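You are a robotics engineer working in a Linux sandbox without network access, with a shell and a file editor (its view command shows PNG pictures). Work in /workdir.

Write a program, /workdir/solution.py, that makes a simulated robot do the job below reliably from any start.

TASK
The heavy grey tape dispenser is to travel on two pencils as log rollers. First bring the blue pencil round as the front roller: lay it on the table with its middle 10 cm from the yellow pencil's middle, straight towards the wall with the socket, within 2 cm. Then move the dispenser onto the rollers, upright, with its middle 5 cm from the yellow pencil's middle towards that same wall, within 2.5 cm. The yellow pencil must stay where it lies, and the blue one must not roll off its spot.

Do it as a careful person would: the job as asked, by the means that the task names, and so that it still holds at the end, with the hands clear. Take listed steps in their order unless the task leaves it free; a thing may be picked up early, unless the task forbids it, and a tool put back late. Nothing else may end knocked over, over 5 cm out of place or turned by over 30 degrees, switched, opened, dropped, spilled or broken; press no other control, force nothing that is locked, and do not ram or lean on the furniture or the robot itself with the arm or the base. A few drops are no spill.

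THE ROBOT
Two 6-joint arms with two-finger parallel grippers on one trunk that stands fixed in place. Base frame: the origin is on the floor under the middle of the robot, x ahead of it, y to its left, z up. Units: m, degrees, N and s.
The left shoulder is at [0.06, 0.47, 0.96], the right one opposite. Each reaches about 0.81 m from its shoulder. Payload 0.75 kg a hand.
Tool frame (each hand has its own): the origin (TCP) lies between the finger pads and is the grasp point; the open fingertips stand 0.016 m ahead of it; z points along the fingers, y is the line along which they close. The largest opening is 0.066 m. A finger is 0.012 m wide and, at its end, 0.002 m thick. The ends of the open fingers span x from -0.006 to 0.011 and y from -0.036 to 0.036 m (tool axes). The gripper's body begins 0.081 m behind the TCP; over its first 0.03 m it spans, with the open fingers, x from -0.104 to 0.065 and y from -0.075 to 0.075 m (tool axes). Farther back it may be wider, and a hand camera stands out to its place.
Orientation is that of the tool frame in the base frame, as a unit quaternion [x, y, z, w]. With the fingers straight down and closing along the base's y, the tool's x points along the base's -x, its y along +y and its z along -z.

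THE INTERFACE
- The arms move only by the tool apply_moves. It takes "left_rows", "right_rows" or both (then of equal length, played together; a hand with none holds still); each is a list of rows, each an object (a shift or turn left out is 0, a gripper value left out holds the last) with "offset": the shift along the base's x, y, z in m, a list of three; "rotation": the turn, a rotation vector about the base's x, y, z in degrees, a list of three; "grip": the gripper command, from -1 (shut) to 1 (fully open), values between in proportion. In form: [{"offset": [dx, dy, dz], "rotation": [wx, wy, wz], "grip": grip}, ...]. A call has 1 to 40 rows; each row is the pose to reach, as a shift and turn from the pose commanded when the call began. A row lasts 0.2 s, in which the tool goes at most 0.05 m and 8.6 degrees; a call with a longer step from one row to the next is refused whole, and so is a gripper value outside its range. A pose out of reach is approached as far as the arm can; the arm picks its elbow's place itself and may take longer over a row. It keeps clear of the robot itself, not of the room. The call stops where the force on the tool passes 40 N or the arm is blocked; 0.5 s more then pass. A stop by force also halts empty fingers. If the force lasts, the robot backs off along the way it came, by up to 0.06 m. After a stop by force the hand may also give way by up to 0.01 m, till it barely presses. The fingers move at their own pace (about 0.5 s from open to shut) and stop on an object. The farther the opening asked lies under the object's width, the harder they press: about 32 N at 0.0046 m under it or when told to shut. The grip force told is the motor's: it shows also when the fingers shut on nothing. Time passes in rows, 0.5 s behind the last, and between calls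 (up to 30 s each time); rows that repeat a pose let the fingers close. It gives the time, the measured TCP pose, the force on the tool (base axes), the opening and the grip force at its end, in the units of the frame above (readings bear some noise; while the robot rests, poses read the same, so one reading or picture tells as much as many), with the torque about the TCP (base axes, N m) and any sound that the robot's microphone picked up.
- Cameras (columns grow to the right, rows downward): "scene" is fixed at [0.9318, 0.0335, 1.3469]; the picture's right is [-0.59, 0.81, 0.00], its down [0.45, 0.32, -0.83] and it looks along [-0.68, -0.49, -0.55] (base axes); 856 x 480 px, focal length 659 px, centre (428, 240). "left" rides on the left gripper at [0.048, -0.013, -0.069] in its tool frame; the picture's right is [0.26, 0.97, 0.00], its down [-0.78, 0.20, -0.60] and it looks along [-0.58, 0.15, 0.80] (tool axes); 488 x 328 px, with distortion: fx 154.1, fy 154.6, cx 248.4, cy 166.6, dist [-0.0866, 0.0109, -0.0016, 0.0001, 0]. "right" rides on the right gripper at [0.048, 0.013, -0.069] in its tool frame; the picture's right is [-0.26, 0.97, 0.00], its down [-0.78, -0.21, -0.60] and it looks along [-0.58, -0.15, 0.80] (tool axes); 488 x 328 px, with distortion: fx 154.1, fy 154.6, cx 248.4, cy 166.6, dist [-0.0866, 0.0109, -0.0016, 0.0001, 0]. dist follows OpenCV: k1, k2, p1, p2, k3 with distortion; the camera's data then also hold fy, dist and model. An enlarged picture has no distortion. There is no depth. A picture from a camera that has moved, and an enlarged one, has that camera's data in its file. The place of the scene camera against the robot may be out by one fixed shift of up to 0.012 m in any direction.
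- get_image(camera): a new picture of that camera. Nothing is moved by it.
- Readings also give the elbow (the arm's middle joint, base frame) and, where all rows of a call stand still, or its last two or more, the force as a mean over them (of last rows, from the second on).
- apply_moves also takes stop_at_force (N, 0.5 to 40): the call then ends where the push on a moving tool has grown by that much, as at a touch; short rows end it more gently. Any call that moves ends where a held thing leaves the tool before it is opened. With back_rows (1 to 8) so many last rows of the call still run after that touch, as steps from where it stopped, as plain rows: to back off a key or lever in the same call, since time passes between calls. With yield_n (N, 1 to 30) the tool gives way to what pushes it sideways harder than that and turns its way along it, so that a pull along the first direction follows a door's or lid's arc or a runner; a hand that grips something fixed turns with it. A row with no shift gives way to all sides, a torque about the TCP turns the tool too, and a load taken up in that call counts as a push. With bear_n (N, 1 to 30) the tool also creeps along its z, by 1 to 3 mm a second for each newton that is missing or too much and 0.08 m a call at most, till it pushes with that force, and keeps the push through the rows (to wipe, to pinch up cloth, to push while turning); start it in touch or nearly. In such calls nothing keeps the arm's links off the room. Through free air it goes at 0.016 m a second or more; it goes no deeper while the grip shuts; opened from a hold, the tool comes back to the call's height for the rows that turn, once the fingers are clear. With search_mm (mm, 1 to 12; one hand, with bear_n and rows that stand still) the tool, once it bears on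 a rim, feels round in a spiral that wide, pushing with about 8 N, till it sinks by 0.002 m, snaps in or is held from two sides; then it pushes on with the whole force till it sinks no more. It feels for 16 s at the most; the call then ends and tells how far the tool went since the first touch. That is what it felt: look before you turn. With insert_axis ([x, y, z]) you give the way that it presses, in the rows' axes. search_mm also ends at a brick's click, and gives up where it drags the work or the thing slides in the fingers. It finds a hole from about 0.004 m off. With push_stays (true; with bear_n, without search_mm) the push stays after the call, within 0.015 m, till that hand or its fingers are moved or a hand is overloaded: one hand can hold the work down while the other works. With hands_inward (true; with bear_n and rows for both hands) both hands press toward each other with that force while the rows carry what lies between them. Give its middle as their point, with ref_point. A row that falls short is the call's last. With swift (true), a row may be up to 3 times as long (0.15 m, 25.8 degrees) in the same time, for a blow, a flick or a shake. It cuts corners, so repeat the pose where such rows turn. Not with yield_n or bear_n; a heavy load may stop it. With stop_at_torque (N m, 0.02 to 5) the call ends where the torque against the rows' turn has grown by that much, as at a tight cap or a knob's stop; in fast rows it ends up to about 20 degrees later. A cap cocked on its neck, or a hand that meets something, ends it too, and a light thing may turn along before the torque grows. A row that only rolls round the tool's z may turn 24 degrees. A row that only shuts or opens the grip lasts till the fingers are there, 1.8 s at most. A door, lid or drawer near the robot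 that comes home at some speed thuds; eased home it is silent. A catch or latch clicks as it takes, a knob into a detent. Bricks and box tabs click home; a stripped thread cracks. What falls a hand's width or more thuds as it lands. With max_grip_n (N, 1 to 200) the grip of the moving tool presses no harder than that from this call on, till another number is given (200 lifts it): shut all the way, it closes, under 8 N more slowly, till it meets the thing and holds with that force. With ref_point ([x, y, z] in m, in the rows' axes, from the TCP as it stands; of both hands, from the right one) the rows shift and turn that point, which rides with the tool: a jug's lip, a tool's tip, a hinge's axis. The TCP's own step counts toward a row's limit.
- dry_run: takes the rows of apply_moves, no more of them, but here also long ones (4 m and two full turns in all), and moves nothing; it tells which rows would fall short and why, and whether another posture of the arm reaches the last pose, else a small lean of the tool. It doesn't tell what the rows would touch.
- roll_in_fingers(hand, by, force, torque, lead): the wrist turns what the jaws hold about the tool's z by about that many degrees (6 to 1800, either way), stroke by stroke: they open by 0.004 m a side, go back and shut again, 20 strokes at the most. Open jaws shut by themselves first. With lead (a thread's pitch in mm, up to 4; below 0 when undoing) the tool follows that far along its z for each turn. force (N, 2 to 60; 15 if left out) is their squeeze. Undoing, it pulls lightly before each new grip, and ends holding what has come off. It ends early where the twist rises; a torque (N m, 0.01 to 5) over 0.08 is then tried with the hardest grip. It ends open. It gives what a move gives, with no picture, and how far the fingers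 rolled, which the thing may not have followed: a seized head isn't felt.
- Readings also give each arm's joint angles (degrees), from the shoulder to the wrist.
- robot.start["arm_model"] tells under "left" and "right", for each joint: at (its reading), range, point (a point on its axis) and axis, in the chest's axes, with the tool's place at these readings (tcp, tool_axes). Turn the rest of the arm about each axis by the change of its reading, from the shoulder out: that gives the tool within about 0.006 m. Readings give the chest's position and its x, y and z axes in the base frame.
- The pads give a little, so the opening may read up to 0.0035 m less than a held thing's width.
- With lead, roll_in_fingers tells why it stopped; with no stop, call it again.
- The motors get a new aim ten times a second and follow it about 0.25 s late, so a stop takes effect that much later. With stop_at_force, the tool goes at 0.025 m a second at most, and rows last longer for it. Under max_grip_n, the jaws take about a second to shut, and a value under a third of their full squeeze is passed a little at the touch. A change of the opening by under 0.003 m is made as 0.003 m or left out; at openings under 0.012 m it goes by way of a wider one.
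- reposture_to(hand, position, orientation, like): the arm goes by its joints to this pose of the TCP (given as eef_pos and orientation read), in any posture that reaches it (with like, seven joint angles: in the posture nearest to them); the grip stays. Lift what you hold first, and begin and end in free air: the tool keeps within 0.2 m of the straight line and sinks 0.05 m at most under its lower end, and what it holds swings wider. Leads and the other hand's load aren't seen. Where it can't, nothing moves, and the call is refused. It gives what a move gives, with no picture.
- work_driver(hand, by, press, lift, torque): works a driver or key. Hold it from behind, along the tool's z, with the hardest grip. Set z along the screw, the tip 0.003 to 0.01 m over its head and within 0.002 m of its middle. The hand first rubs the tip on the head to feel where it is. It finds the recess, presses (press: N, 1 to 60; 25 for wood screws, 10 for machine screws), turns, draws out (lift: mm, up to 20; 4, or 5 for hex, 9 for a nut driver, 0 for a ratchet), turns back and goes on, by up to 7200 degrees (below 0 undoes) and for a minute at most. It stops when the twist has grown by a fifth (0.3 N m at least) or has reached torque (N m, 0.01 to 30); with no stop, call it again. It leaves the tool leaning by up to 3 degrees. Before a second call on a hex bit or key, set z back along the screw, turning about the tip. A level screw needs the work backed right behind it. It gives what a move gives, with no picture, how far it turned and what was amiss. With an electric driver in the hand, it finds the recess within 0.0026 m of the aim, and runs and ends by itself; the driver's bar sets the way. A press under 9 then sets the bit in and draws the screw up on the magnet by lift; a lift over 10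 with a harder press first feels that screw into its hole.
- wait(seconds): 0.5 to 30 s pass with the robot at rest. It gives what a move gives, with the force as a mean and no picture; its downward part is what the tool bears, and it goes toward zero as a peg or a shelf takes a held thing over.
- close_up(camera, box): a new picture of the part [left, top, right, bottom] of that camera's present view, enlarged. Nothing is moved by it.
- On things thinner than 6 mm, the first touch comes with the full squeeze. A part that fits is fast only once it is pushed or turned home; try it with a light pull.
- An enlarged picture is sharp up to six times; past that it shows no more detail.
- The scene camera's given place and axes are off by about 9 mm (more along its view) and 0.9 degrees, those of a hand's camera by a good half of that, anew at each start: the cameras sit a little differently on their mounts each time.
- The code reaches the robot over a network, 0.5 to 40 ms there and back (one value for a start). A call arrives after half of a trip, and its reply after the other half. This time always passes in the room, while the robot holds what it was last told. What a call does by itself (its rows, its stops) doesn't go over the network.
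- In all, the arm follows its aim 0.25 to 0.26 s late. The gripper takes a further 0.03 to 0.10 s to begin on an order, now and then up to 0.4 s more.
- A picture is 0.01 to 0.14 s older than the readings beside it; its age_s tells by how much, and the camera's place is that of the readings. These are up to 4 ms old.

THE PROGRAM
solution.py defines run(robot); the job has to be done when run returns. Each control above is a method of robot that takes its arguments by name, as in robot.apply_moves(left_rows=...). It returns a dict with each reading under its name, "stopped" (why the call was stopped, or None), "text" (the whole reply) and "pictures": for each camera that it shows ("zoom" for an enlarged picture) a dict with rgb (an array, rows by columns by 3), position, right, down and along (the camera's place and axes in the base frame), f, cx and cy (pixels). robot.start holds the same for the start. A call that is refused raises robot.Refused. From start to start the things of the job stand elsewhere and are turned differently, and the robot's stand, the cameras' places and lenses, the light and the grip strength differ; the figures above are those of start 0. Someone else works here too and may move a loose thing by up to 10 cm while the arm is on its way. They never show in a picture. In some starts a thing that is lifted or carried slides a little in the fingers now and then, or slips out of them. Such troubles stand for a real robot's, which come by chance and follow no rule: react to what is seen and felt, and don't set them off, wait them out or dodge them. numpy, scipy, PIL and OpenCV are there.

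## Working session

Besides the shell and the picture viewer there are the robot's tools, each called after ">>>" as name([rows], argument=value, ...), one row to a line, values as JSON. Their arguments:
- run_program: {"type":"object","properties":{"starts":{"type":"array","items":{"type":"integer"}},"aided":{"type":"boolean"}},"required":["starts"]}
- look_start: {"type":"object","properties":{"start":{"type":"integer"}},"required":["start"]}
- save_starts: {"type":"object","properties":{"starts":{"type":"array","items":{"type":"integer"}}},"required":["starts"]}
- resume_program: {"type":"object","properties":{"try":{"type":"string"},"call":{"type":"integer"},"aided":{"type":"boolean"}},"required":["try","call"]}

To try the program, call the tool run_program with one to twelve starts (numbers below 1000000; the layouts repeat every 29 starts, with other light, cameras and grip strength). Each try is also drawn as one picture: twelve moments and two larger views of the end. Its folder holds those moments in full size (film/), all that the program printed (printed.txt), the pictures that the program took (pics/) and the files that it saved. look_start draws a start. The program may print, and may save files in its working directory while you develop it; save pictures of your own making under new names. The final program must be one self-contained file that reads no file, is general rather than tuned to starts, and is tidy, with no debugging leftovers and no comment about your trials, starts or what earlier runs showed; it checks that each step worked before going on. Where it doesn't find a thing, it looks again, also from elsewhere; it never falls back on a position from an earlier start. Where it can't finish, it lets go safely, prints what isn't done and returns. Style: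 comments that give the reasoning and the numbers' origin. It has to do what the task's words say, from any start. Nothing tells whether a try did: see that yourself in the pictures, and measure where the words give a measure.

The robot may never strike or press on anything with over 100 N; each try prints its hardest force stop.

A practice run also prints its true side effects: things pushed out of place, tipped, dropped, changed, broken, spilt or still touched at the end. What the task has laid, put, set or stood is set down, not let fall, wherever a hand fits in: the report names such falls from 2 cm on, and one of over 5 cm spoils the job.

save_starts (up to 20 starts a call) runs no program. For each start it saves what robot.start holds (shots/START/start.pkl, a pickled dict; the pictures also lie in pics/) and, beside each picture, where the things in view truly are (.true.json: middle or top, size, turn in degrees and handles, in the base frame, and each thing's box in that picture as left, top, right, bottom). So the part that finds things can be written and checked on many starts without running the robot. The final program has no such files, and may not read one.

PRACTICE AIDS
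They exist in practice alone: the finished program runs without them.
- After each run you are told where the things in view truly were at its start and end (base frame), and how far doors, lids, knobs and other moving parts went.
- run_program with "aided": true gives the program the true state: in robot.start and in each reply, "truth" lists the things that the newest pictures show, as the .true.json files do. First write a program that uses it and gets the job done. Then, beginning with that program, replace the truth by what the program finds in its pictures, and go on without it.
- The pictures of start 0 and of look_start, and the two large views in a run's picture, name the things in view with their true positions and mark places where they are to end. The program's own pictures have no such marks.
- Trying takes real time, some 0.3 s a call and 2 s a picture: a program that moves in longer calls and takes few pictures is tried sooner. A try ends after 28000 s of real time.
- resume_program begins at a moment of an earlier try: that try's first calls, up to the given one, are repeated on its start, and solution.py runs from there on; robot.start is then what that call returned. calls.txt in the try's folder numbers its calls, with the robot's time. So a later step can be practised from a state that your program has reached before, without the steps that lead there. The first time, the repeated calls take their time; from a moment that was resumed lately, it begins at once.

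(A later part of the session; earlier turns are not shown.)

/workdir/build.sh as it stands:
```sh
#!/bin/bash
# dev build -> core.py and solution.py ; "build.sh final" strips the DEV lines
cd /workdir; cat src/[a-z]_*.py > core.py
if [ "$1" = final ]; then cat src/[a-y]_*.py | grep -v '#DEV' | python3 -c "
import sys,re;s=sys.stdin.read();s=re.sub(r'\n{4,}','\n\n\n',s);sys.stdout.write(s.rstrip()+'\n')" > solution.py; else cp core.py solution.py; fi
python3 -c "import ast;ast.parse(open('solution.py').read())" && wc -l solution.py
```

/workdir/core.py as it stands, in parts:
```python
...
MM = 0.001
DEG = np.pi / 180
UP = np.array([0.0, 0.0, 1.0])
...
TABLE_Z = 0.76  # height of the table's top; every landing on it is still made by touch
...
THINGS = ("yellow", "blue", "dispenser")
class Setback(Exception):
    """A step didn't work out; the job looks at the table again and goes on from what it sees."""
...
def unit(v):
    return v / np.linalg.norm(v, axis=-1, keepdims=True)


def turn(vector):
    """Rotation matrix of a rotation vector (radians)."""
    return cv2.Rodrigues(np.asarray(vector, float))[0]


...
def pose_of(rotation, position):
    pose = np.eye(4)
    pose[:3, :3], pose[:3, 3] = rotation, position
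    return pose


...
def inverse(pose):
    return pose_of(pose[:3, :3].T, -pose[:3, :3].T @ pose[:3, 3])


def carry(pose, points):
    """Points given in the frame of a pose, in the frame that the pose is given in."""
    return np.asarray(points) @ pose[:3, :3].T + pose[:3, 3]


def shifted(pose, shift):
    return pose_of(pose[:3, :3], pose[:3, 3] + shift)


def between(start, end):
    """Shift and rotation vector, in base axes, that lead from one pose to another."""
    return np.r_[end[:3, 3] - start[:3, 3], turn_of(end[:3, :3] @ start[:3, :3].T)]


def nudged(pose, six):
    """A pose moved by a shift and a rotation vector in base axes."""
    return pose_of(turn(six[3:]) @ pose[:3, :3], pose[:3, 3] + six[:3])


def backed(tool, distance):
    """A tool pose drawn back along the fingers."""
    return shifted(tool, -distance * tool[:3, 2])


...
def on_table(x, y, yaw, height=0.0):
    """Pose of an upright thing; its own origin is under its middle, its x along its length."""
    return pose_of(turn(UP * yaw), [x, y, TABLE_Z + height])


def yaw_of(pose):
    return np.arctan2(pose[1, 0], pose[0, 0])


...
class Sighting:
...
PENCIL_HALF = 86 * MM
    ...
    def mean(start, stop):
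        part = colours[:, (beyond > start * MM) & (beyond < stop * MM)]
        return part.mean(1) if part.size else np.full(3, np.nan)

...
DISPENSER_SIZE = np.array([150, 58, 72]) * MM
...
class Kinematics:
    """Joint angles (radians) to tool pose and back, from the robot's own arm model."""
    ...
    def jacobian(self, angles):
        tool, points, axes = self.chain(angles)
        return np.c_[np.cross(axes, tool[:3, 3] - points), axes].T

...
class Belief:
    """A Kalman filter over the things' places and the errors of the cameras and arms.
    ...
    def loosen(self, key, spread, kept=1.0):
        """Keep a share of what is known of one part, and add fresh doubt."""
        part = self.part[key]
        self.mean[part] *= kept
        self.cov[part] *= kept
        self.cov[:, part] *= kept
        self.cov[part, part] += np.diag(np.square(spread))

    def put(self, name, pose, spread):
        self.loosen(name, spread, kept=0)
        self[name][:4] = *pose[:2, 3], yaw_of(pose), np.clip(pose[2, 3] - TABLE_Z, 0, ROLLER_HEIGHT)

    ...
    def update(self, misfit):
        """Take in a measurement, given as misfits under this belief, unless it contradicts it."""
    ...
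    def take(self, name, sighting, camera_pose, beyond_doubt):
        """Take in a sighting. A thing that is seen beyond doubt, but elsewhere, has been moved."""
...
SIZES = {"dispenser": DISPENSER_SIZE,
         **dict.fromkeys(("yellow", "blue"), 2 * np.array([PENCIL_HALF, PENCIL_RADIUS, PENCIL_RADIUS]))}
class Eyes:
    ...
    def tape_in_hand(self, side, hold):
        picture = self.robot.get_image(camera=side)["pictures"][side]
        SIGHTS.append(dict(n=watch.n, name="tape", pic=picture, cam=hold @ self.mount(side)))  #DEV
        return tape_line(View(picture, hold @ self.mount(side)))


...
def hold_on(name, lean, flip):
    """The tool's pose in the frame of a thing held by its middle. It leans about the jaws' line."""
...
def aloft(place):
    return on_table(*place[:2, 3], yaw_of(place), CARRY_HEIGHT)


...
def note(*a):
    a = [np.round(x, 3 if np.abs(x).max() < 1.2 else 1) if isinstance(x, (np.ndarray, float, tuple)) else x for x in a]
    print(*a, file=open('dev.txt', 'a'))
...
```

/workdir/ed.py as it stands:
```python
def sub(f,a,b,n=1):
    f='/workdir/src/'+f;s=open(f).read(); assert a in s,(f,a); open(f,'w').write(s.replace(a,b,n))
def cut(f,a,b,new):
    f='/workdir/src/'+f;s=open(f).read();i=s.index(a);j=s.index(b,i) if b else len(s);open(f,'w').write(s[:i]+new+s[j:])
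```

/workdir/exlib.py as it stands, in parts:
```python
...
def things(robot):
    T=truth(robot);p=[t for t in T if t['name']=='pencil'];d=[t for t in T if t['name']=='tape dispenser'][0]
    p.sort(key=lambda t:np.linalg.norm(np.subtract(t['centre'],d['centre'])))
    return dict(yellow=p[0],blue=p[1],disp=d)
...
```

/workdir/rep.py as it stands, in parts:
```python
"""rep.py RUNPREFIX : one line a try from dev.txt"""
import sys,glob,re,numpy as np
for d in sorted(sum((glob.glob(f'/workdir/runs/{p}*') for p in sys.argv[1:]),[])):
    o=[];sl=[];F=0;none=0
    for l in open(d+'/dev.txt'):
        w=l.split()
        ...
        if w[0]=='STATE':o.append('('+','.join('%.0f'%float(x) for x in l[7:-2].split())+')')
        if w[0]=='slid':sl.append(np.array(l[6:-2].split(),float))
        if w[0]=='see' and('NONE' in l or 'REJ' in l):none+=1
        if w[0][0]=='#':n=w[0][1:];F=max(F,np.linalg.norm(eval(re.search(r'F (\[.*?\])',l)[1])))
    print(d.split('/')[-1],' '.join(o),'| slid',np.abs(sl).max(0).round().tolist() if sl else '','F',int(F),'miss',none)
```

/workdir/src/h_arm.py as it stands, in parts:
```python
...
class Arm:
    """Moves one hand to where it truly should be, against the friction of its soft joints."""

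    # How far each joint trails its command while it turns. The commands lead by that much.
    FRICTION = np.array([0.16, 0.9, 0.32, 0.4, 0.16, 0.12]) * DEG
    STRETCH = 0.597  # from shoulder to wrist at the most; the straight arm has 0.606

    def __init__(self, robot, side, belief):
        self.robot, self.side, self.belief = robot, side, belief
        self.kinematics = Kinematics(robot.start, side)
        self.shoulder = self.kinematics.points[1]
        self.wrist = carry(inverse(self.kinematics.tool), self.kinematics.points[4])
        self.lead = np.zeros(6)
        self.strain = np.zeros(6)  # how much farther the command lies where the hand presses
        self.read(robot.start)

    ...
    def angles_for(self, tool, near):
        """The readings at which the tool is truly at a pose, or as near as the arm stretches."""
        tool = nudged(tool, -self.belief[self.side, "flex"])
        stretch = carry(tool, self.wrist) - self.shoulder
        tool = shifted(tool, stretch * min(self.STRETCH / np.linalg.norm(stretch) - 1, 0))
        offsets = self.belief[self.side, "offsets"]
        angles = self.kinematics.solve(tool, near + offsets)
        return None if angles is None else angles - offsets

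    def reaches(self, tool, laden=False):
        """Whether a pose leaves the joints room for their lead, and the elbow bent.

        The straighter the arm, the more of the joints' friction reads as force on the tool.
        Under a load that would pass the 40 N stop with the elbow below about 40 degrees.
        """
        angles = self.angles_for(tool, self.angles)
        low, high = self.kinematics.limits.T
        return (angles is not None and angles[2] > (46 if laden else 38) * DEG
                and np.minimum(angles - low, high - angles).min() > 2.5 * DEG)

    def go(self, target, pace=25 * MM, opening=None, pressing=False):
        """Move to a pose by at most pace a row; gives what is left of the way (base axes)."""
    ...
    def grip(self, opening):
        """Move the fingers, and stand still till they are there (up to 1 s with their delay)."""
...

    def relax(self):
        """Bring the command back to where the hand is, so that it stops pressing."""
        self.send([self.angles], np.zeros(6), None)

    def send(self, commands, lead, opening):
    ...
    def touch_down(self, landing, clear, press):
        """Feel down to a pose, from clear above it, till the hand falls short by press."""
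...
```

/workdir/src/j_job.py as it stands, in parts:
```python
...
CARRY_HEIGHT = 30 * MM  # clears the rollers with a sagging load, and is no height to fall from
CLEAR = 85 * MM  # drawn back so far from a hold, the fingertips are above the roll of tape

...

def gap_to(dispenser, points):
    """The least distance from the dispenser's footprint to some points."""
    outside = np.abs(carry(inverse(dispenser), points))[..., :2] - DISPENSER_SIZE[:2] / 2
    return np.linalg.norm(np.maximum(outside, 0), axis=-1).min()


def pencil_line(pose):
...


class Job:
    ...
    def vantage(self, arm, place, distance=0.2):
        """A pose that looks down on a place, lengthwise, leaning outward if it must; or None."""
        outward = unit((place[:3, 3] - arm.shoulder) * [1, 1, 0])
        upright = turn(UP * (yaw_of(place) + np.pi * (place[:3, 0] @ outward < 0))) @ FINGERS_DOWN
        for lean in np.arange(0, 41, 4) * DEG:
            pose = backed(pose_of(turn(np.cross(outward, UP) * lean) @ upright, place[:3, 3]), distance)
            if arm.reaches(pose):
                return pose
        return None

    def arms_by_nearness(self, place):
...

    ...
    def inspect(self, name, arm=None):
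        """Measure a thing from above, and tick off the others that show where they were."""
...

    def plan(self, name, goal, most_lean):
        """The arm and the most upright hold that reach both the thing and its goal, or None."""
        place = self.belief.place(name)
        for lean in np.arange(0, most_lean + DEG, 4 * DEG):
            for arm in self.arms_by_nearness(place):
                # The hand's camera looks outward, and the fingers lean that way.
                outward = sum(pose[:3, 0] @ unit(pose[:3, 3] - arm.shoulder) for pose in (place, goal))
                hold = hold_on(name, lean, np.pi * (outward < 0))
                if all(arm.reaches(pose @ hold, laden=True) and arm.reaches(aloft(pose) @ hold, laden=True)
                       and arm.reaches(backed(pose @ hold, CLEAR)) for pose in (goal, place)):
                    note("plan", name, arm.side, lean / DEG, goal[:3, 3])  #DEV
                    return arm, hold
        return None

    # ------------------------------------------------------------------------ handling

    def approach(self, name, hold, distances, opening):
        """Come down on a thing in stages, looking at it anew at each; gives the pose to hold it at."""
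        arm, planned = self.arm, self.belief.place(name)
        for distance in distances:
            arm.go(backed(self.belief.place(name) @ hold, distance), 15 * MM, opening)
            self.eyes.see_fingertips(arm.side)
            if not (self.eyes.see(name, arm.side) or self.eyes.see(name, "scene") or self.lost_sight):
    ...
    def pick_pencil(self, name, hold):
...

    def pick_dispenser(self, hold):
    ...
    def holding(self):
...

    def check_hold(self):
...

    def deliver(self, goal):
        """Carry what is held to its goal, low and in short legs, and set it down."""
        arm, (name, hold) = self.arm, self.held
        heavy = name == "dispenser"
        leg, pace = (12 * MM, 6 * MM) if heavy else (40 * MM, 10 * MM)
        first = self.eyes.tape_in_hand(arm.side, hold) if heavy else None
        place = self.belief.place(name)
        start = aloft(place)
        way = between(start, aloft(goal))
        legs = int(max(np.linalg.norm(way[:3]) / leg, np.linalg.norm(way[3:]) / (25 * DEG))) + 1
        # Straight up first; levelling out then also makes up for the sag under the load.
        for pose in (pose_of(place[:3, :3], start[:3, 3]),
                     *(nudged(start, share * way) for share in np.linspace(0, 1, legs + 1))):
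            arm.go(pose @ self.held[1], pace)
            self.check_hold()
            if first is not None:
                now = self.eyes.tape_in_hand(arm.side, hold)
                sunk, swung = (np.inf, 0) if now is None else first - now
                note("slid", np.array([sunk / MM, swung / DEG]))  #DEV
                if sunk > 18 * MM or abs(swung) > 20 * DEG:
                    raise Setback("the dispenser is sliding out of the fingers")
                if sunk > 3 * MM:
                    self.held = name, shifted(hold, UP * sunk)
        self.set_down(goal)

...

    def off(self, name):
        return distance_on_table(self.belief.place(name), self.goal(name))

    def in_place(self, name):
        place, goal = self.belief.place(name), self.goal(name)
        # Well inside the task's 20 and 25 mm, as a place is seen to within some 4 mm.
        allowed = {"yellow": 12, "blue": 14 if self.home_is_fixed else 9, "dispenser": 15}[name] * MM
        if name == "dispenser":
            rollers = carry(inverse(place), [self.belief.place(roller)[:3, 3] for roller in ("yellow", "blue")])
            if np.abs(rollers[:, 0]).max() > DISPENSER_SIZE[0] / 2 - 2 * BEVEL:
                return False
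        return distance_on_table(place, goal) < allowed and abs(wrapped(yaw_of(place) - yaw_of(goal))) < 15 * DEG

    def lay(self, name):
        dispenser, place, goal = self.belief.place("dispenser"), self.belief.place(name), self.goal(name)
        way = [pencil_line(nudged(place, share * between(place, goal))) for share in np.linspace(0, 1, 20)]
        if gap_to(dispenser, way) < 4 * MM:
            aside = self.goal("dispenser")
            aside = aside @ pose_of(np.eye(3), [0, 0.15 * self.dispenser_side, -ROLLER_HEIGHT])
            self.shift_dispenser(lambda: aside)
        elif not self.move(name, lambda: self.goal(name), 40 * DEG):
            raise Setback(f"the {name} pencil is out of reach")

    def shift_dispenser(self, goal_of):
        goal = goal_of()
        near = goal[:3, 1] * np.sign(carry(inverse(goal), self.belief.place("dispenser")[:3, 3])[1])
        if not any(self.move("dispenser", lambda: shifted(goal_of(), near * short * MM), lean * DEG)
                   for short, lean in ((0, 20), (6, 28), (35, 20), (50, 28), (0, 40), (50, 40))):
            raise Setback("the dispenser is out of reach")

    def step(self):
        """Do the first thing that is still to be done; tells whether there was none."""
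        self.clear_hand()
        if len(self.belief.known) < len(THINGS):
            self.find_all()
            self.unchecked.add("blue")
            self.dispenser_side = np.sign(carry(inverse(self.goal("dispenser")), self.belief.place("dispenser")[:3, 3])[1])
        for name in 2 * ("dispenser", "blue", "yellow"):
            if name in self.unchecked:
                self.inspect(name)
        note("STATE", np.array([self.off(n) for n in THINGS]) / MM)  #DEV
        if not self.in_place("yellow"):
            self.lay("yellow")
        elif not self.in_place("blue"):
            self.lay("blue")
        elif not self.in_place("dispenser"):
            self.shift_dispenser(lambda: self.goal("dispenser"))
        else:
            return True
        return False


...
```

```bash
cd /workdir
cat > t_reach.py <<'E'
from core import *;import pickle,json,exlib
for s in range(29):
    d=pickle.load(open(f'shots/{s}/start.pkl','rb'))
    class r: start={'truth':json.load(open(f'shots/{s}/pics/000_scene.true.json'))['things']}
    T=exlib.things(r);y=np.array(T['yellow']['centre']);D=T['disp'];wall=-45*DEG*(s==0)
    P=on_table(*D['centre'][:2],D['yaw']*DEG);G=on_table(*(y+.05*turn(UP*wall)[:,0])[:2],wall,.0074)
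    side='left' if s else 'right';K=Kinematics(d,side);W=carry(inverse(K.tool),K.points[4]);S=K.points[1]
    o=[]
    for lean in(0,20,28,34):
        h=hold_on('dispenser',lean*DEG,0)
        o.append('%d: %.3f %.3f'%(lean,np.linalg.norm((carry(P@h,W/2)-S)[:2]),np.linalg.norm(carry(aloft(G)@h,W)-S)))
    strip=[t for t in r.start['truth'] if 'strip' in t['name']]
    print(s,G[:2,3].round(3),carry(inverse(G),P[:3,3])[:2].round(3),D['yaw'],' | '.join(o), strip[0]['size'] if strip else '', carry(inverse(G),strip[0].get('centre',strip[0].get('top')))[0].round(3) if strip else '')
E
python3 t_reach.py
```

```text
0 [ 0.542 -0.61 ] [-0.03   0.238] -45.0 0: 0.631 0.505 | 20: 0.606 0.442 | 28: 0.597 0.418 | 34: 0.591 0.402 [1.2, 0.23] -0.04
1 [ 0.371 -0.034] [-0.028  0.161] 0.0 0: 0.445 0.595 | 20: 0.421 0.559 | 28: 0.412 0.547 | 34: 0.407 0.539 [1.2, 0.23] -0.046
2 [ 0.372 -0.006] [0.009 0.136] 0.0 0: 0.468 0.572 | 20: 0.442 0.534 | 28: 0.433 0.522 | 34: 0.426 0.514 [1.2, 0.23] -0.047
3 [0.351 0.068] [-0.01   0.137] 0.0 0: 0.386 0.499 | 20: 0.359 0.459 | 28: 0.349 0.446 | 34: 0.342 0.438 [1.2, 0.23] -0.026
4 [ 0.416 -0.03 ] [0.004 0.224] 0.0 0: 0.454 0.616 | 20: 0.423 0.576 | 28: 0.412 0.562 | 34: 0.405 0.553 [1.2, 0.23] -0.041
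5 [ 0.43  -0.051] [-0.081  0.218] 0.0 0: 0.419 0.641 | 20: 0.393 0.601 | 28: 0.383 0.587 | 34: 0.377 0.578 [1.2, 0.23] -0.055
6 [ 0.376 -0.005] [-0.01   0.218] 0.0 0: 0.399 0.573 | 20: 0.370 0.535 | 28: 0.360 0.523 | 34: 0.353 0.514 [1.2, 0.23] -0.051
7 [0.38 0.03] [0.005 0.212] 0.0 0: 0.397 0.547 | 20: 0.365 0.506 | 28: 0.354 0.493 | 34: 0.346 0.484 [1.2, 0.23] -0.055
8 [ 0.345 -0.014] [0.042 0.129] 0.0 0: 0.483 0.564 | 20: 0.457 0.530 | 28: 0.448 0.519 | 34: 0.442 0.512 [1.2, 0.23] -0.02
9 [ 0.369 -0.05 ] [-0.082  0.128] 0.0 0: 0.453 0.607 | 20: 0.434 0.573 | 28: 0.428 0.561 | 34: 0.424 0.554 [1.2, 0.23] -0.044
10 [ 0.425 -0.05 ] [-0.098  0.207] 0.0 0: 0.411 0.637 | 20: 0.387 0.598 | 28: 0.379 0.584 | 34: 0.373 0.575 [1.2, 0.23] -0.05
11 [ 0.367 -0.027] [0.011 0.139] 0.0 0: 0.479 0.587 | 20: 0.454 0.551 | 28: 0.445 0.539 | 34: 0.439 0.531 [1.2, 0.23] -0.042
12 [0.38 0.03] [-0.007  0.137] 0.0 0: 0.435 0.547 | 20: 0.408 0.506 | 28: 0.398 0.493 | 34: 0.392 0.484 [1.2, 0.23] -0.055
13 [0.38 0.03] [-0.004  0.127] 0.0 0: 0.445 0.547 | 20: 0.418 0.506 | 28: 0.408 0.493 | 34: 0.402 0.484 [1.2, 0.23] -0.055
14 [ 0.361 -0.003] [0.008 0.179] 0.0 0: 0.426 0.563 | 20: 0.399 0.527 | 28: 0.389 0.515 | 34: 0.383 0.507 [1.2, 0.23] -0.036
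15 [0.371 0.001] [-0.033  0.159] 0.0 0: 0.417 0.566 | 20: 0.391 0.528 | 28: 0.383 0.515 | 34: 0.377 0.507 [1.2, 0.23] -0.046
16 [ 0.38 -0.02] [0.001 0.13 ] 0.0 0: 0.482 0.588 | 20: 0.457 0.550 | 28: 0.448 0.538 | 34: 0.442 0.530 [1.2, 0.23] -0.055
17 [ 0.38 -0.02] [-0.049  0.219] 0.0 0: 0.383 0.588 | 20: 0.357 0.550 | 28: 0.347 0.538 | 34: 0.341 0.530 [1.2, 0.23] -0.055
18 [ 0.425 -0.053] [-0.029  0.19 ] 0.0 0: 0.473 0.640 | 20: 0.446 0.601 | 28: 0.436 0.587 | 34: 0.430 0.578 [1.2, 0.23] -0.05
19 [ 0.363 -0.03 ] [-0.055  0.211] 0.0 0: 0.381 0.587 | 20: 0.356 0.552 | 28: 0.348 0.540 | 34: 0.342 0.533 [1.2, 0.23] -0.038
20 [ 0.362 -0.074] [0.013 0.203] 0.0 0: 0.464 0.624 | 20: 0.438 0.592 | 28: 0.429 0.581 | 34: 0.423 0.574 [1.2, 0.23] -0.037
21 [ 0.373 -0.035] [-0.022  0.2  ] 0.0 0: 0.421 0.597 | 20: 0.395 0.561 | 28: 0.386 0.549 | 34: 0.380 0.541 [1.2, 0.23] -0.048
22 [0.377 0.024] [0.007 0.135] 0.0 0: 0.449 0.550 | 20: 0.421 0.510 | 28: 0.412 0.497 | 34: 0.405 0.488 [1.2, 0.23] -0.052
23 [ 0.423 -0.073] [-0.099  0.191] 0.0 0: 0.440 0.655 | 20: 0.418 0.617 | 28: 0.410 0.604 | 34: 0.405 0.595 [1.2, 0.23] -0.048
24 [ 0.378 -0.012] [-0.012  0.207] 0.0 0: 0.411 0.580 | 20: 0.383 0.542 | 28: 0.373 0.530 | 34: 0.366 0.522 [1.2, 0.23] -0.053
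25 [ 0.376 -0.075] [-0.049  0.215] 0.0 0: 0.424 0.632 | 20: 0.401 0.598 | 28: 0.393 0.587 | 34: 0.387 0.580 [1.2, 0.23] -0.051
26 [ 0.365 -0.019] [-0.037  0.178] 0.0 0: 0.411 0.579 | 20: 0.386 0.543 | 28: 0.378 0.531 | 34: 0.372 0.524 [1.2, 0.23] -0.04
27 [ 0.406 -0.087] [-0.055  0.246] 0.0 0: 0.426 0.658 | 20: 0.400 0.622 | 28: 0.391 0.609 | 34: 0.385 0.601 [1.2, 0.23] -0.031
28 [ 0.372 -0.032] [0.025 0.234] 0.0 0: 0.431 0.594 | 20: 0.401 0.558 | 28: 0.390 0.546 | 34: 0.382 0.538 [1.2, 0.23] -0.047
```

```bash
cd /workdir && cp -r src src_bak1
python3 - <<'E'
from ed import *
cut('h_arm.py','    STRETCH = 0.597','    def __init__','''    STIFFNESS = np.array([140, 140, 230, 40, 40, 40])  # N m a radian
    # From shoulder to wrist. The straighter the arm, the more of the joints' friction reads as
    # force on the tool; these limits keep that under the 40 N stop.
    STRAIGHT, STRETCH, WORKING_STRETCH = 0.606, 0.590, 0.578
    # With the dispenser farther out than this, the shoulder holds it up but can't raise it.
    HEAVING_RADIUS = 0.51

''')
sub('h_arm.py','''        stretch = carry(tool, self.wrist) - self.shoulder
        tool = shifted(tool, stretch * min(self.STRETCH / np.linalg.norm(stretch) - 1, 0))
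''','''        beyond = max(self.stretch(tool) - self.STRETCH, 0)
        tool = shifted(tool, beyond * unit(self.shoulder - carry(tool, self.wrist)))
''')
cut('h_arm.py','    def reaches(','    def go(','''    def stretch(self, tool):
        return np.linalg.norm(carry(tool, self.wrist) - self.shoulder)

    def outward(self, pose):
        return unit((pose[:3, 3] - self.shoulder) * [1, 1, 0])

    def reaches(self, tool, stretch=STRETCH):
        """Whether a pose keeps the elbow bent, and leaves the joints room for their lead."""
        angles = self.angles_for(tool, self.angles) if self.stretch(tool) <= stretch else None
        low, high = self.kinematics.limits.T
        return angles is not None and np.minimum(angles - low, high - angles).min() > 2.5 * DEG

    def heaves(self, tool):
        """Whether the shoulder can raise the load here; the weight acts midway along the hand."""
        return (carry(tool, self.wrist / 2) - self.shoulder) @ self.outward(tool) < self.HEAVING_RADIUS

    def laden(self, tool, before, most_tilt):
        """A pose, tilted about its TCP as little as lets the laden arm get there; or None.

        Each degree brings the wrist 3 mm nearer where the arm is too short, or leaves it 3 mm
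        farther out where the shoulder can't rise from the pose before.
        """
        def upper_arm_slope(wrists):  # the upper arm and the forearm are equally long
            lengths = np.linalg.norm(wrists, axis=-1)
            return np.arcsin(wrists[..., 2] / lengths) + np.arccos(np.minimum(lengths / self.STRAIGHT, 1))

        tilts = sorted(np.linspace(-most_tilt, most_tilt, 201), key=abs)
        turns = np.outer(tilts, np.cross(self.outward(tool), UP))
        wrists = Rotation.from_rotvec(turns).apply(tool[:3, :3] @ self.wrist) + tool[:3, 3] - self.shoulder
        fit = np.linalg.norm(wrists, axis=1) < self.WORKING_STRETCH
        if not self.heaves(before):
            fit &= upper_arm_slope(wrists) <= upper_arm_slope(carry(before, self.wrist) - self.shoulder)
        return nudged(tool, np.r_[0, 0, 0, turns[fit.argmax()]]) if fit.any() else None

''')
sub('h_arm.py','''    def relax(self):
        """Bring the command back to where the hand is, so that it stops pressing."""
        self.send([self.angles], np.zeros(6), None)
''','''    def relax(self, load=0.0):
        """Stop pressing: bring the command back to the hand, and as far above as a load (N) will sag."""
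        sag = load * self.kinematics.jacobian(self.angles)[2] / self.STIFFNESS
        self.send([self.angles, self.angles + sag], np.zeros(6), None)
''')

sub('j_job.py','CLEAR = 85','''WEIGHT = 6.0  # of the dispenser (N), which is most of a hand's payload
LEG = 12 * MM  # the dispenser goes no farther than this between two checks of the hold
CLEAR = 85''')
sub('j_job.py','def gap_to(','''def route(start, end, leg):
    """Poses along the straight way, both ends included, at most a leg and 25 degrees apart."""
    way = between(start, end)
    legs = int(max(np.linalg.norm(way[:3]) / leg, np.linalg.norm(way[3:]) / (25 * DEG))) + 1
    return [nudged(start, share * way) for share in np.linspace(0, 1, legs + 1)]


def conceded(goal, arm, hold):
    """The dispenser's goal, slid along the rollers and turned a little if the arm is too short.

    A millimetre of sliding, a degree of turning and a degree of tilt (see Arm.laden) together
    bring a leaning hand's wrist 5.5 mm nearer; so each of them stays small.
    """
    share = np.clip((arm.stretch(aloft(goal) @ hold) - arm.WORKING_STRETCH) / (5.5 * MM), 0, 8)
    ahead, aside = np.sign(arm.outward(goal) @ goal[:3, :2])
    return goal @ pose_of(turn(UP * ahead * aside * share * DEG), [0, -aside * share * MM, 0])


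def gap_to(''')
sub('j_job.py','''        outward = unit((place[:3, 3] - arm.shoulder) * [1, 1, 0])
''','''        outward = arm.outward(place)
''')
cut('j_job.py','    def plan(','    # ------------------------------------------------------------------------ handling','''    def siding(self):
        """A place for the dispenser 15 mm off the yellow pencil's end, on the side it came from."""
        aside = self.dispenser_side * (PENCIL_HALF + 15 * MM + DISPENSER_SIZE[1] / 2)
        middle = carry(self.belief.place("home"), [aside, 0, 0])
        return on_table(*middle[:2], yaw_of(self.goal("dispenser")))

    def holds(self, name, goal, leans):
        """Each arm and hold, the most upright first, with which a thing can be taken."""
        place = self.belief.place(name)
        for lean in leans:
            for arm in self.arms_by_nearness(place):
                # The hand's camera looks outward, and the fingers lean that way.
                outward = sum(pose[:3, 0] @ arm.outward(pose) for pose in (place, goal))
                hold = hold_on(name, lean * DEG, np.pi * (outward < 0))
                if self.can_work(arm, place @ hold):
                    note("try", name, arm.side, lean)  #DEV
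                    yield arm, hold

    @staticmethod
    def can_work(arm, tool):
        return arm.reaches(tool, arm.WORKING_STRETCH + MM) and arm.reaches(backed(tool, CLEAR))

    def can_carry(self, arm, hold, goal, most_tilt):
        """Whether an arm gets the dispenser from where it stands to a goal through the air."""
        place = self.belief.place("dispenser")
        tool = place @ hold
        for pose in route(aloft(place), aloft(conceded(goal, arm, hold)), LEG):
            tool = arm.laden(pose @ hold, tool, most_tilt)
            if tool is None:
                return False
        return self.can_work(arm, shifted(tool, goal[:3, 3] - aloft(goal)[:3, 3]))

''')
cut('j_job.py','    def deliver(','    def off(','''    def take(self, name, arm, hold):
        """Get hold of a thing; False if things aren't where the plan took them to be."""
        note("plan", name, arm.side, np.arccos(-hold[2, 2]) / DEG)  #DEV
        self.inspect(name, arm)
        if self.arm is not arm or self.unchecked:
            return False
        if name == "dispenser":
            self.home_is_fixed = True
            self.unchecked.update(THINGS)
            self.pick_dispenser(hold)
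        else:
            self.unchecked.add(name)
            self.pick_pencil(name, hold)
        return True

    def carry_pencil(self, goal):
        name, hold = self.held
        for pose in route(aloft(self.belief.place(name)), aloft(goal), 40 * MM):
            self.arm.go(pose @ hold, pace=10 * MM)
            self.check_hold()
        self.set_down(goal @ hold)

    def carry_dispenser(self, goal):
        """Carry it low and in short legs, watching that it doesn't sink onto the pencils."""
        arm, (name, hold) = self.arm, self.held
        first = self.eyes.tape_in_hand(arm.side, hold)
        place = self.belief.place(name)
        arm.relax(WEIGHT)
        # Straight up first, since it may stand askew on a pencil.
        for pose in (pose_of(place[:3, :3], aloft(place)[:3, 3]), *route(aloft(place), aloft(goal), LEG)):
            tool = arm.laden(pose @ self.held[1], arm.tool(), most_tilt=12 * DEG)
            if tool is None:
                raise Setback("the dispenser is too heavy so far out")
            note("tilt", np.linalg.norm(between(tool, pose @ hold)[3:]) / DEG)  #DEV
            arm.go(tool, pace=6 * MM)
            self.check_hold()
            if first is not None:
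                now = self.eyes.tape_in_hand(arm.side, hold)
                sunk, swung = (np.inf, 0) if now is None else first - now
                note("slid", np.array([sunk / MM, swung / DEG]))  #DEV
                if sunk > 18 * MM or abs(swung) > 20 * DEG:
                    raise Setback("the dispenser is sliding out of the fingers")
                if sunk > 3 * MM:
                    self.held = name, shifted(hold, UP * sunk)
        self.set_down(shifted(tool, goal[:3, 3] - aloft(goal)[:3, 3]))

    def drag_dispenser(self, goal):
        """Slide it over the table, which takes the half of its weight that the shoulder can't."""
        arm, (name, hold) = self.arm, self.held
        arm.relax(WEIGHT / 2)
        for pose in route(self.belief.place(name), goal, 2 * LEG)[1:]:
            arm.go(pose @ hold, pace=4 * MM, pressing=True)
            self.check_hold()
        self.set_down(goal @ hold)

    def set_down(self, landing):
        """Lower what is held till the table or the rollers bear it, and let go."""
        name, hold = self.held
        # The arm springs back by some 10 mm as the dispenser's weight comes off it.
        early = self.arm.touch_down(landing, clear=self.arm.tool()[2, 3] - landing[2, 3] - 6 * MM,
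                                    press=(12 if name == "dispenser" else 5) * MM)
        note("touch", early / MM)  #DEV
        self.let_go((landing @ inverse(hold))[2, 3])

    def let_go(self, level):
        arm, (name, hold) = self.arm, self.held
        arm.relax()
        place = arm.tool() @ inverse(hold)
        place[2, 3] = level
        self.belief.put(name, place, [8 * MM, 8 * MM, 4 * DEG, *Belief.ASKEW[3:]])
        arm.grip(SIZES[name][1] + 16 * MM)
        self.held = None
        if name == "dispenser":
            for roller in ("yellow", "blue"):
                self.belief.loosen(roller, [3 * MM, 3 * MM, 2 * DEG, 0, 0, 0])

    def clear_hand(self):
        """Put down what the hand may still hold, and draw it back, slowly at first."""
        if self.held and self.holding():
            tool = self.arm.tool()
            self.set_down(shifted(tool, UP * (TABLE_Z - (tool @ inverse(self.held[1]))[2, 3])))
        elif self.held:
            self.let_go(TABLE_Z)
        if self.arm:
            tool = self.arm.tool()
            # Back along the fingers, but never sideways against what stands between them.
            sideways = unit(tool[:3, 1] * [1, 1, 0])
            back = sideways * (tool[:3, 2] @ sideways) - tool[:3, 2]
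            for distance, pace in np.array([(15, 6), (40, 9), (80, 14), (140, 22)]) * MM:
                if self.arm.tool()[2, 3] < TABLE_Z + 0.14:
                    self.arm.go(shifted(tool, back * distance), pace)

''')
cut('j_job.py','    def lay(','    def step(','''    def lay(self, name):
        """Take a pencil to its goal; a dispenser that is in its way goes aside first."""
        goal = self.goal(name)
        way = [pencil_line(pose) for pose in route(self.belief.place(name), goal, LEG)]
        if gap_to(self.belief.place("dispenser"), way) < 4 * MM:
            self.shift_dispenser(self.siding)
            return
        for arm, hold in self.holds(name, goal, range(0, 41, 4)):
            if self.can_work(arm, goal @ hold):
                if self.take(name, arm, hold):
                    self.carry_pencil(self.goal(name))
                return
        raise Setback(f"the {name} pencil is out of reach")

    def shift_dispenser(self, goal_of):
        """Take it towards the place that goal_of gives, which follows what is seen meanwhile."""
        goal = goal_of()
        # Level if that can be done. Past 28 degrees of lean the camera comes close to the cutter.
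        for leans, most_tilt in ((range(0, 29, 4), 0), (range(28, 37, 4), 8 * DEG)):
            for arm, hold in self.holds("dispenser", goal, leans):
                if self.can_carry(arm, hold, goal, most_tilt):
                    if self.take("dispenser", arm, hold):
                        self.carry_dispenser(conceded(goal_of(), arm, hold))
                    return
        # It stands too far out to be lifted inward, so it is first drawn nearer.
        way = route(self.belief.place("dispenser"), self.siding(), LEG)
        pencils = [pencil_line(self.belief.place(name)) for name in ("yellow", "blue")]
        if len(way) > 2 and all(gap_to(pose, pencils) > 4 * MM for pose in way):
            for arm, hold in self.holds("dispenser", goal, range(28, 45, 4)):
                if self.can_work(arm, way[-1] @ hold):
                    if self.take("dispenser", arm, hold):
                        self.drag_dispenser(self.siding())
                    return
        raise Setback("the dispenser is out of reach")

''')
sub('j_job.py','''self.dispenser_side = np.sign(carry(inverse(self.goal("dispenser")), self.belief.place("dispenser")[:3, 3])[1])''','''self.dispenser_side = np.sign(carry(inverse(self.belief.place("yellow")), self.belief.place("dispenser")[:3, 3])[0])''')
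sub('j_job.py','"dispenser": 15}','"dispenser": 17}')
E
sed -i "s/^        if w\[0\]=='slid'/        if w[0]=='tilt':tl=max(tl,float(w[1]))\n&/; s/o=\[\];sl=\[\]/o=[];tl=0;sl=[]/; s/'F',int(F)/'tilt',tl,'F',int(F)/" rep.py
./build.sh; for s in 0 27; do python3 mock.py $s; grep -E "plan|SETB|STATE|tilt" /tmp/mock/dev.txt | tr '\n' ' '; echo; done
```

```text
1387 solution.py
done
calls 229 t 180.2 off [1.4, 5.1, 1.4]
MOCK end ['0'] [0.0, 4.5, 1.3]
STATE [  0.  202.  237.5] plan blue right 0.0 STATE [  0.    3.6 237.5] plan dispenser right 28.0 STATE [  0.6   4.6 139.2] plan dispenser right 20.0 tilt 5.0 tilt 5.6 tilt 7.4 tilt 9.0 tilt 10.7 SETBACK the dispenser is too heavy so far out STATE [  0.5   5.  100.5] plan dispenser right 8.0 tilt 0.0 tilt 0.0 tilt 0.0 tilt 0.0 tilt 0.0 tilt 0.0 tilt 0.0 tilt 0.0 tilt 0.0 tilt 0.0 tilt 0.0 STATE [1.4 5.1 1.4] 
done
calls 150 t 117.8 off [1.4, 5.9, 4.9]
MOCK end ['27'] [0.0, 4.2, 4.0]
STATE [  0.   93.  246.5] plan blue right 0.0 STATE [  0.    4.1 247.8] plan dispenser left 28.0 tilt 0.0 tilt 0.0 tilt 0.0 tilt 0.0 tilt 0.0 tilt 0.0 tilt 0.0 tilt 0.0 tilt 0.0 tilt 0.0 tilt 0.0 tilt 0.0 tilt 0.0 tilt 0.0 tilt 0.0 tilt 0.0 tilt 0.0 tilt 0.0 tilt 0.0 tilt 0.0 tilt 0.0 tilt 2.4 tilt 6.0 STATE [1.4 5.9 4.9] 
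```

```bash
cd /workdir && grep -E "^see|^tips" runs/011_start0/dev.txt | head -48 | cut -c1-190
```

```text
see #4 yellow scene 0.04 whole [ 516.9 -572.5 -135.4    0.     0.    -0. ] [0.1 0.1 4. ] err [9.9, 2.5, -0.4]
see #5 dispenser scene 0.04 whole [ 688.7 -405.9  -44.9    0.     0.    -0.1] [21.2  5.2 46. ] err [-0.3, 15.1, 0.1]
see #6 blue scene 0.12 part REJECTED  [21.2  5.2 46. ] err 
see #7 blue scene 0.04 whole [ 416.9 -760.2 -135.2   -0.    -0.     0.1] [0.6 0.4 4. ] err [-3.1, 15.8, -0.2]
tips right False 0 [0. 0. 0. 0. 0. 0.] [0.6 0.4 4. ]
see #10 yellow right 0.03 whole [ 497.2 -576.3 -135.     0.    -0.    -0. ] [4.4 4.2 4. ] err [-9.8, -1.3, -0.0]
see #11 blue right 0.03 whole [ 415.1 -786.  -134.7   -0.1   -0.    -0. ] [2.  1.7 4. ] err [-4.9, -10.0, 0.3]
see #12 dispenser right 0.03 whole [ 682.2 -425.5  -44.9   -0.    -0.    -0.2] [ 7.4  1.9 46. ] err [-6.8, -4.5, 0.1]
tips right False 0 [ 0.5  1.   1.3  0.2 -0.1  0. ] [ 7.4  1.9 46. ]
see #15 yellow right 0.03 whole [ 501.1 -580.1 -135.1    0.2   -0.    -0. ] [0.6 0.6 4. ] err [-5.9, -5.1, -0.1]
see #16 dispenser right 0.03 part [ 683.1 -426.6  -44.9   -0.    -0.    -0.2] [ 4.4  1.2 30. ] err [-5.9, -5.6, 0.1]
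tips right False 0 [ 0.6  0.9  1.4  0.3 -0.1  0.1] [ 4.4  1.2 30. ]
see #19 yellow right 0.03 whole [ 500.3 -580.7 -135.     0.2   -0.    -0.1] [0.1 0.1 4. ] err [-6.7, -5.7, -0.0]
see #20 blue right 0.03 whole [ 413.4 -783.3 -134.9   -0.2   -0.    -0. ] [1.  0.6 4. ] err [-6.6, -7.3, 0.1]
see #21 dispenser right 0.03 whole [ 683.3 -426.8  -44.9   -0.    -0.    -0.2] [ 5.1  0.5 41. ] err [-5.7, -5.8, 0.1]
tips right False 0 [ 0.7  1.1  1.2  0.3 -0.   0.1] [ 5.1  0.5 41. ]
see #24 yellow right 0.03 whole [ 500.6 -580.6 -135.     0.2   -0.    -0. ] [0.1 0.  4. ] err [-6.4, -5.6, -0.0]
see #25 blue right 0.03 whole [ 413.3 -783.4 -134.9   -0.2   -0.    -0. ] [1.7 0.5 4. ] err [-6.7, -7.4, 0.1]
see #26 dispenser right 0.03 whole [ 683.  -427.3  -45.    -0.    -0.    -0.2] [ 5.   0.4 44. ] err [-6.0, -6.3, -0.0]
tips right True 1 [ 1.5  2.4 10.2  0.3  0.1  0. ] [7.4 6.7 4. ]
see #29 blue right 0.03 part [ 418.2 -779.6 -134.9   -0.2   -0.     0. ] [0.8 0.8 3. ] err [-1.8, -3.6, 0.1]
tips right True 2 [ 1.5  2.4 10.1  0.3  0.   0.1] [0.3 0.1 4. ]
see #32 blue right 0.03 part [ 418.8 -779.8 -134.9   -0.2   -0.     0. ] [0.7 0.6 3. ] err [-1.2, -3.8, 0.1]
see #65 yellow right 0.03 NONE   err 
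see #66 yellow right 0.12 part [ 505.6 -577.8 -135.     0.2   -0.    -0. ] [0.2 0.2 3. ] err [-1.4, -2.8, -0.0]
see #67 blue right 0.03 whole [ 577.6 -649.6 -135.7   -1.7   -0.    -0.2] [0.4 0.4 4. ] err [-0.4, -3.6, 0.3]
see #68 dispenser right 0.03 NONE   err 
see #69 dispenser right 0.12 NONE   err 
see #71 yellow right 0.03 whole [ 505.8 -578.1 -135.1    0.2   -0.    -0. ] [0.4 0.4 4. ] err [-1.2, -3.1, -0.1]
see #72 blue right 0.03 NONE   err 
see #73 blue right 0.12 NONE   err 
see #74 dispenser right 0.03 whole [ 687.9 -424.7  -45.    -0.    -0.    -0.2] [  7.1   1.4 124. ] err [-1.1, -3.7, 0.0]
see #76 dispenser right 0.03 whole [ 688.6 -424.7  -45.     0.    -0.    -0.2] [ 8.1  1.7 89. ] err [-0.4, -3.7, -0.0]
see #78 dispenser right 0.03 whole [ 688.4 -424.6  -45.     0.    -0.    -0.2] [ 7.7  0.2 94. ] err [-0.6, -3.6, -0.0]
see #80 dispenser right 0.03 part [ 688.5 -424.7  -45.     0.    -0.    -0.2] [10.8  0.9 89. ] err [-0.5, -3.7, -0.0]
see #108 yellow right 0.03 whole [ 505.7 -578.3 -135.2    0.2   -0.     0. ] [0.1 0.1 4. ] err [-1.3, -3.3, -0.2]
see #109 blue right 0.03 NONE   err 
see #110 blue right 0.12 NONE   err 
see #111 dispenser right 0.03 whole [ 680.2 -424.8  -45.5    0.6    1.2   -0.2] [  6.9   0.3 124. ] err [-0.8, -3.8, -0.5]
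see #113 yellow right 0.03 NONE   err 
see #114 yellow right 0.12 part [ 505.8 -578.5 -135.2    0.2   -0.     0. ] [0.1 0.1 3. ] err [-1.2, -3.5, -0.2]
see #115 blue right 0.03 whole [ 577.1 -649.7 -135.8   -3.8    0.    -0.5] [0.3 0.2 4. ] err [-0.9, -3.7, 0.2]
see #116 dispenser right 0.03 NONE   err 
see #117 dispenser right 0.12 NONE   err 
see #119 yellow right 0.03 whole [ 505.9 -578.4 -135.3    0.2   -0.     0. ] [0.1 0.1 4. ] err [-1.1, -3.4, -0.3]
see #120 blue right 0.03 NONE   err 
see #121 blue right 0.12 NONE   err 
see #122 dispenser right 0.03 whole [ 680.4 -424.6  -45.5    1.     1.1   -0.3] [  5.7   0.2 124. ] err [-0.6, -3.6, -0.5]
```

```bash
cd /workdir && python3 - <<'E'
from ed import *
sub('h_arm.py','HEAVING_RADIUS = 0.51','HEAVING_RADIUS = 0.52')
cut('h_arm.py','    def heaves(','        """A pose, tilted','''    def laden(self, tool, before, most_tilt, spare=0.0):
''')
sub('h_arm.py','''        if not self.heaves(before):
''','''        # The weight of hand and load acts about midway between the wrist and the TCP.
        radius = (carry(before, self.wrist / 2) - self.shoulder) @ self.outward(before)
        if radius + spare > self.HEAVING_RADIUS:
''')
sub('j_job.py','tool = arm.laden(pose @ hold, tool, most_tilt)','tool = arm.laden(pose @ hold, tool, most_tilt, spare=15 * MM)')
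E
./build.sh; for s in 0; do python3 mock.py $s; grep -E "plan|SETB|STATE|tilt" /tmp/mock/dev.txt | tr '\n' ' '; echo; done
```

```text
1385 solution.py
done
calls 181 t 147.5 off [1.2, 5.1, 1.5]
MOCK end ['0'] [0.0, 4.5, 1.7]
STATE [  0.  202.  237.5] plan blue right 0.0 STATE [  0.    3.6 237.5] plan dispenser right 28.0 STATE [  0.6   4.6 139.2] plan dispenser right 24.0 tilt 0.0 tilt 0.0 tilt 0.0 tilt 0.0 tilt 0.0 tilt 0.0 tilt 0.0 tilt 0.0 tilt 0.0 tilt 0.0 tilt 0.0 tilt 0.0 tilt 0.0 tilt 0.0 STATE [1.2 5.1 1.5] 
```

>>> run_program(starts=[0,27,23], aided=true)

```text
start 0: the program ran to its end; ended at 174 s after 173 calls; force stops 0; side effects: none; picture: runs/014_start0/film.png
truly, at the start (base frame, m): pencil middle [0.42, -0.776, 0.764], turned -135.0 degrees; table front strip top [0.392, -0.704, 0.76], turned -135.0 degrees; tape dispenser middle [0.689, -0.421, 0.796], turned -45.0 degrees; pencil middle [0.507, -0.575, 0.764], turned -135.0 degrees
truly, at the end (base frame, m): pencil middle [0.579, -0.646, 0.764], turned -136.0 degrees; table front strip top [0.392, -0.704, 0.76], turned -135.0 degrees; tape dispenser middle [0.546, -0.611, 0.803], turned -44.0 degrees; pencil middle [0.509, -0.575, 0.764], turned -135.0 degrees
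done
calls 173 t 174.2 off [1.2, 1.6, 3.6]

start 27: the program ran to its end; ended at 132 s after 123 calls; force stops 0; side effects: none; picture: runs/014_start27/film.png
truly, at the start (base frame, m): pencil middle [0.447, -0.183, 0.764], turned -90.0 degrees; table front strip top [0.375, -0.22, 0.76], turned -90.0 degrees; tape dispenser middle [0.351, 0.159, 0.796], turned 0.0 degrees; pencil middle [0.356, -0.087, 0.764], turned -90.0 degrees; water brush middle [0.564, -0.169, 0.772], turned 147.0 degrees; blank white card middle [0.567, -0.416, 0.765], its own corners [[0.525, -0.472, 0.765], [0.607, -0.473, 0.765], [0.609, -0.36, 0.765], [0.527, -0.359, 0.765]], 100% lying open; terry cloth middle [0.694, -0.318, 0.772], its own corners [[0.706, -0.223, 0.768], [0.679, -0.369, 0.768], [0.681, -0.452, 0.772], [0.654, -0.241, 0.781]], 52% lying open; flamingo card middle [0.669, -0.148, 0.765], its own corners [[0.607, -0.115, 0.765], [0.618, -0.197, 0.765], [0.73, -0.181, 0.765], [0.719, -0.1, 0.765]], 100% lying open; glass craft mat middle [0.7, -0.221, 0.762], turned -90.0 degrees; pen cap middle [0.586, -0.004, 0.771], turned -105.0 degrees; blue card middle [0.585, 0.135, 0.76], its own corners [[0.526, 0.172, 0.76], [0.531, 0.09, 0.76], [0.644, 0.098, 0.76], [0.639, 0.18, 0.76]], 100% lying open; melon brush pen middle [0.649, -0.064, 0.77], turned -103.0 degrees; sponge middle [0.58, -0.575, 0.776]; rosehip brush pen middle [0.659, -0.053, 0.77], turned 74.0 degrees; harbour brush pen middle [0.638, -0.02, 0.77], turned -105.0 degrees; foxglove brush pen middle [0.663, -0.04, 0.77], turned -95.0 degrees
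truly, at the end (base frame, m): pencil middle [0.461, -0.089, 0.764], turned -90.0 degrees; table front strip top [0.375, -0.22, 0.76], turned -90.0 degrees; tape dispenser middle [0.412, -0.082, 0.803], turned -6.0 degrees; pencil middle [0.358, -0.088, 0.764], turned -90.0 degrees; tumbler middle [0.59, 0.42, 0.806], turned -90.0 degrees; blank white card middle [0.567, -0.416, 0.765], its own corners [[0.525, -0.472, 0.765], [0.607, -0.473, 0.765], [0.609, -0.36, 0.765], [0.527, -0.359, 0.765]], 100% lying open; sponge middle [0.58, -0.575, 0.776]
done
calls 123 t 131.6 off [1.6, 5.3, 6.5]

start 23: the program ran to its end; ended at 157 s after 148 calls; force stops 0; side effects: none; picture: runs/014_start23/film.png
truly, at the start (base frame, m): pencil middle [0.455, -0.186, 0.764], turned -90.0 degrees; table front strip top [0.375, -0.22, 0.76], turned -90.0 degrees; tape dispenser middle [0.324, 0.118, 0.796], turned 0.0 degrees; pencil middle [0.373, -0.073, 0.764], turned -90.0 degrees; blue card middle [0.585, 0.135, 0.76], its own corners [[0.526, 0.172, 0.76], [0.531, 0.09, 0.76], [0.644, 0.098, 0.76], [0.639, 0.18, 0.76]], 100% lying open; water brush middle [0.564, -0.169, 0.772], turned 147.0 degrees; gift box lid middle [0.585, 0.28, 0.788], turned -94.0 degrees; pen cap middle [0.586, -0.004, 0.771], turned -105.0 degrees; pen cap middle [0.603, 0.004, 0.771], turned 72.0 degrees; gift box middle [0.585, 0.28, 0.776], turned -94.0 degrees; brush head middle [0.62, -0.128, 0.772], turned 151.0 degrees; pen cap middle [0.596, -0.05, 0.771], turned -103.0 degrees; harbour brush pen middle [0.638, -0.02, 0.77], turned -105.0 degrees; blank white card middle [0.567, -0.416, 0.765], its own corners [[0.525, -0.472, 0.765], [0.607, -0.473,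 0.765], [0.609, -0.36, 0.765], [0.527, -0.359, 0.765]], 100% lying open; flamingo card middle [0.669, -0.148, 0.765], its own corners [[0.607, -0.115, 0.765], [0.618, -0.197, 0.765], [0.73, -0.181, 0.765], [0.719, -0.1, 0.765]], 100% lying open; lagoon brush pen middle [0.656, -0.013, 0.77], turned 72.0 degrees
truly, at the end (base frame, m): pencil middle [0.475, -0.076, 0.764], turned -92.0 degrees; table front strip top [0.375, -0.22, 0.76], turned -90.0 degrees; tape dispenser middle [0.428, -0.069, 0.803], turned -5.0 degrees; pencil middle [0.376, -0.076, 0.764], turned -84.0 degrees; tumbler middle [0.59, 0.42, 0.806], turned -90.0 degrees; blank white card middle [0.567, -0.416, 0.765], its own corners [[0.525, -0.472, 0.765], [0.607, -0.473, 0.765], [0.609, -0.36, 0.765], [0.527, -0.359, 0.765]], 100% lying open; sponge middle [0.58, -0.575, 0.776]; gift box lid middle [0.585, 0.28, 0.788], turned -94.0 degrees
done
calls 148 t 156.8 off [2.3, 2.9, 6.8]
```

```bash
cd /workdir && python3 rep.py 014
```

```text
014_start0 (0,206,240) bR0 t2 t2 (0,1,240) dR28 t1 (0,2,143) dR28 t1 (1,2,4) | slid [1.0, 1.0] tilt 0 F 33 miss 7
014_start23 (0,114,215) bR0 t2 t2 (0,2,215) dL28 !dispenser has been moved#75! (0,3,269) dL28 t1 (2,3,7) | slid  tilt 4.7 F 35 miss 12
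014_start27 (0,96,252) bR0 t5 t4 (0,6,252) dL28 t3 (2,5,6) | slid  tilt 6.1 F 32 miss 8
```

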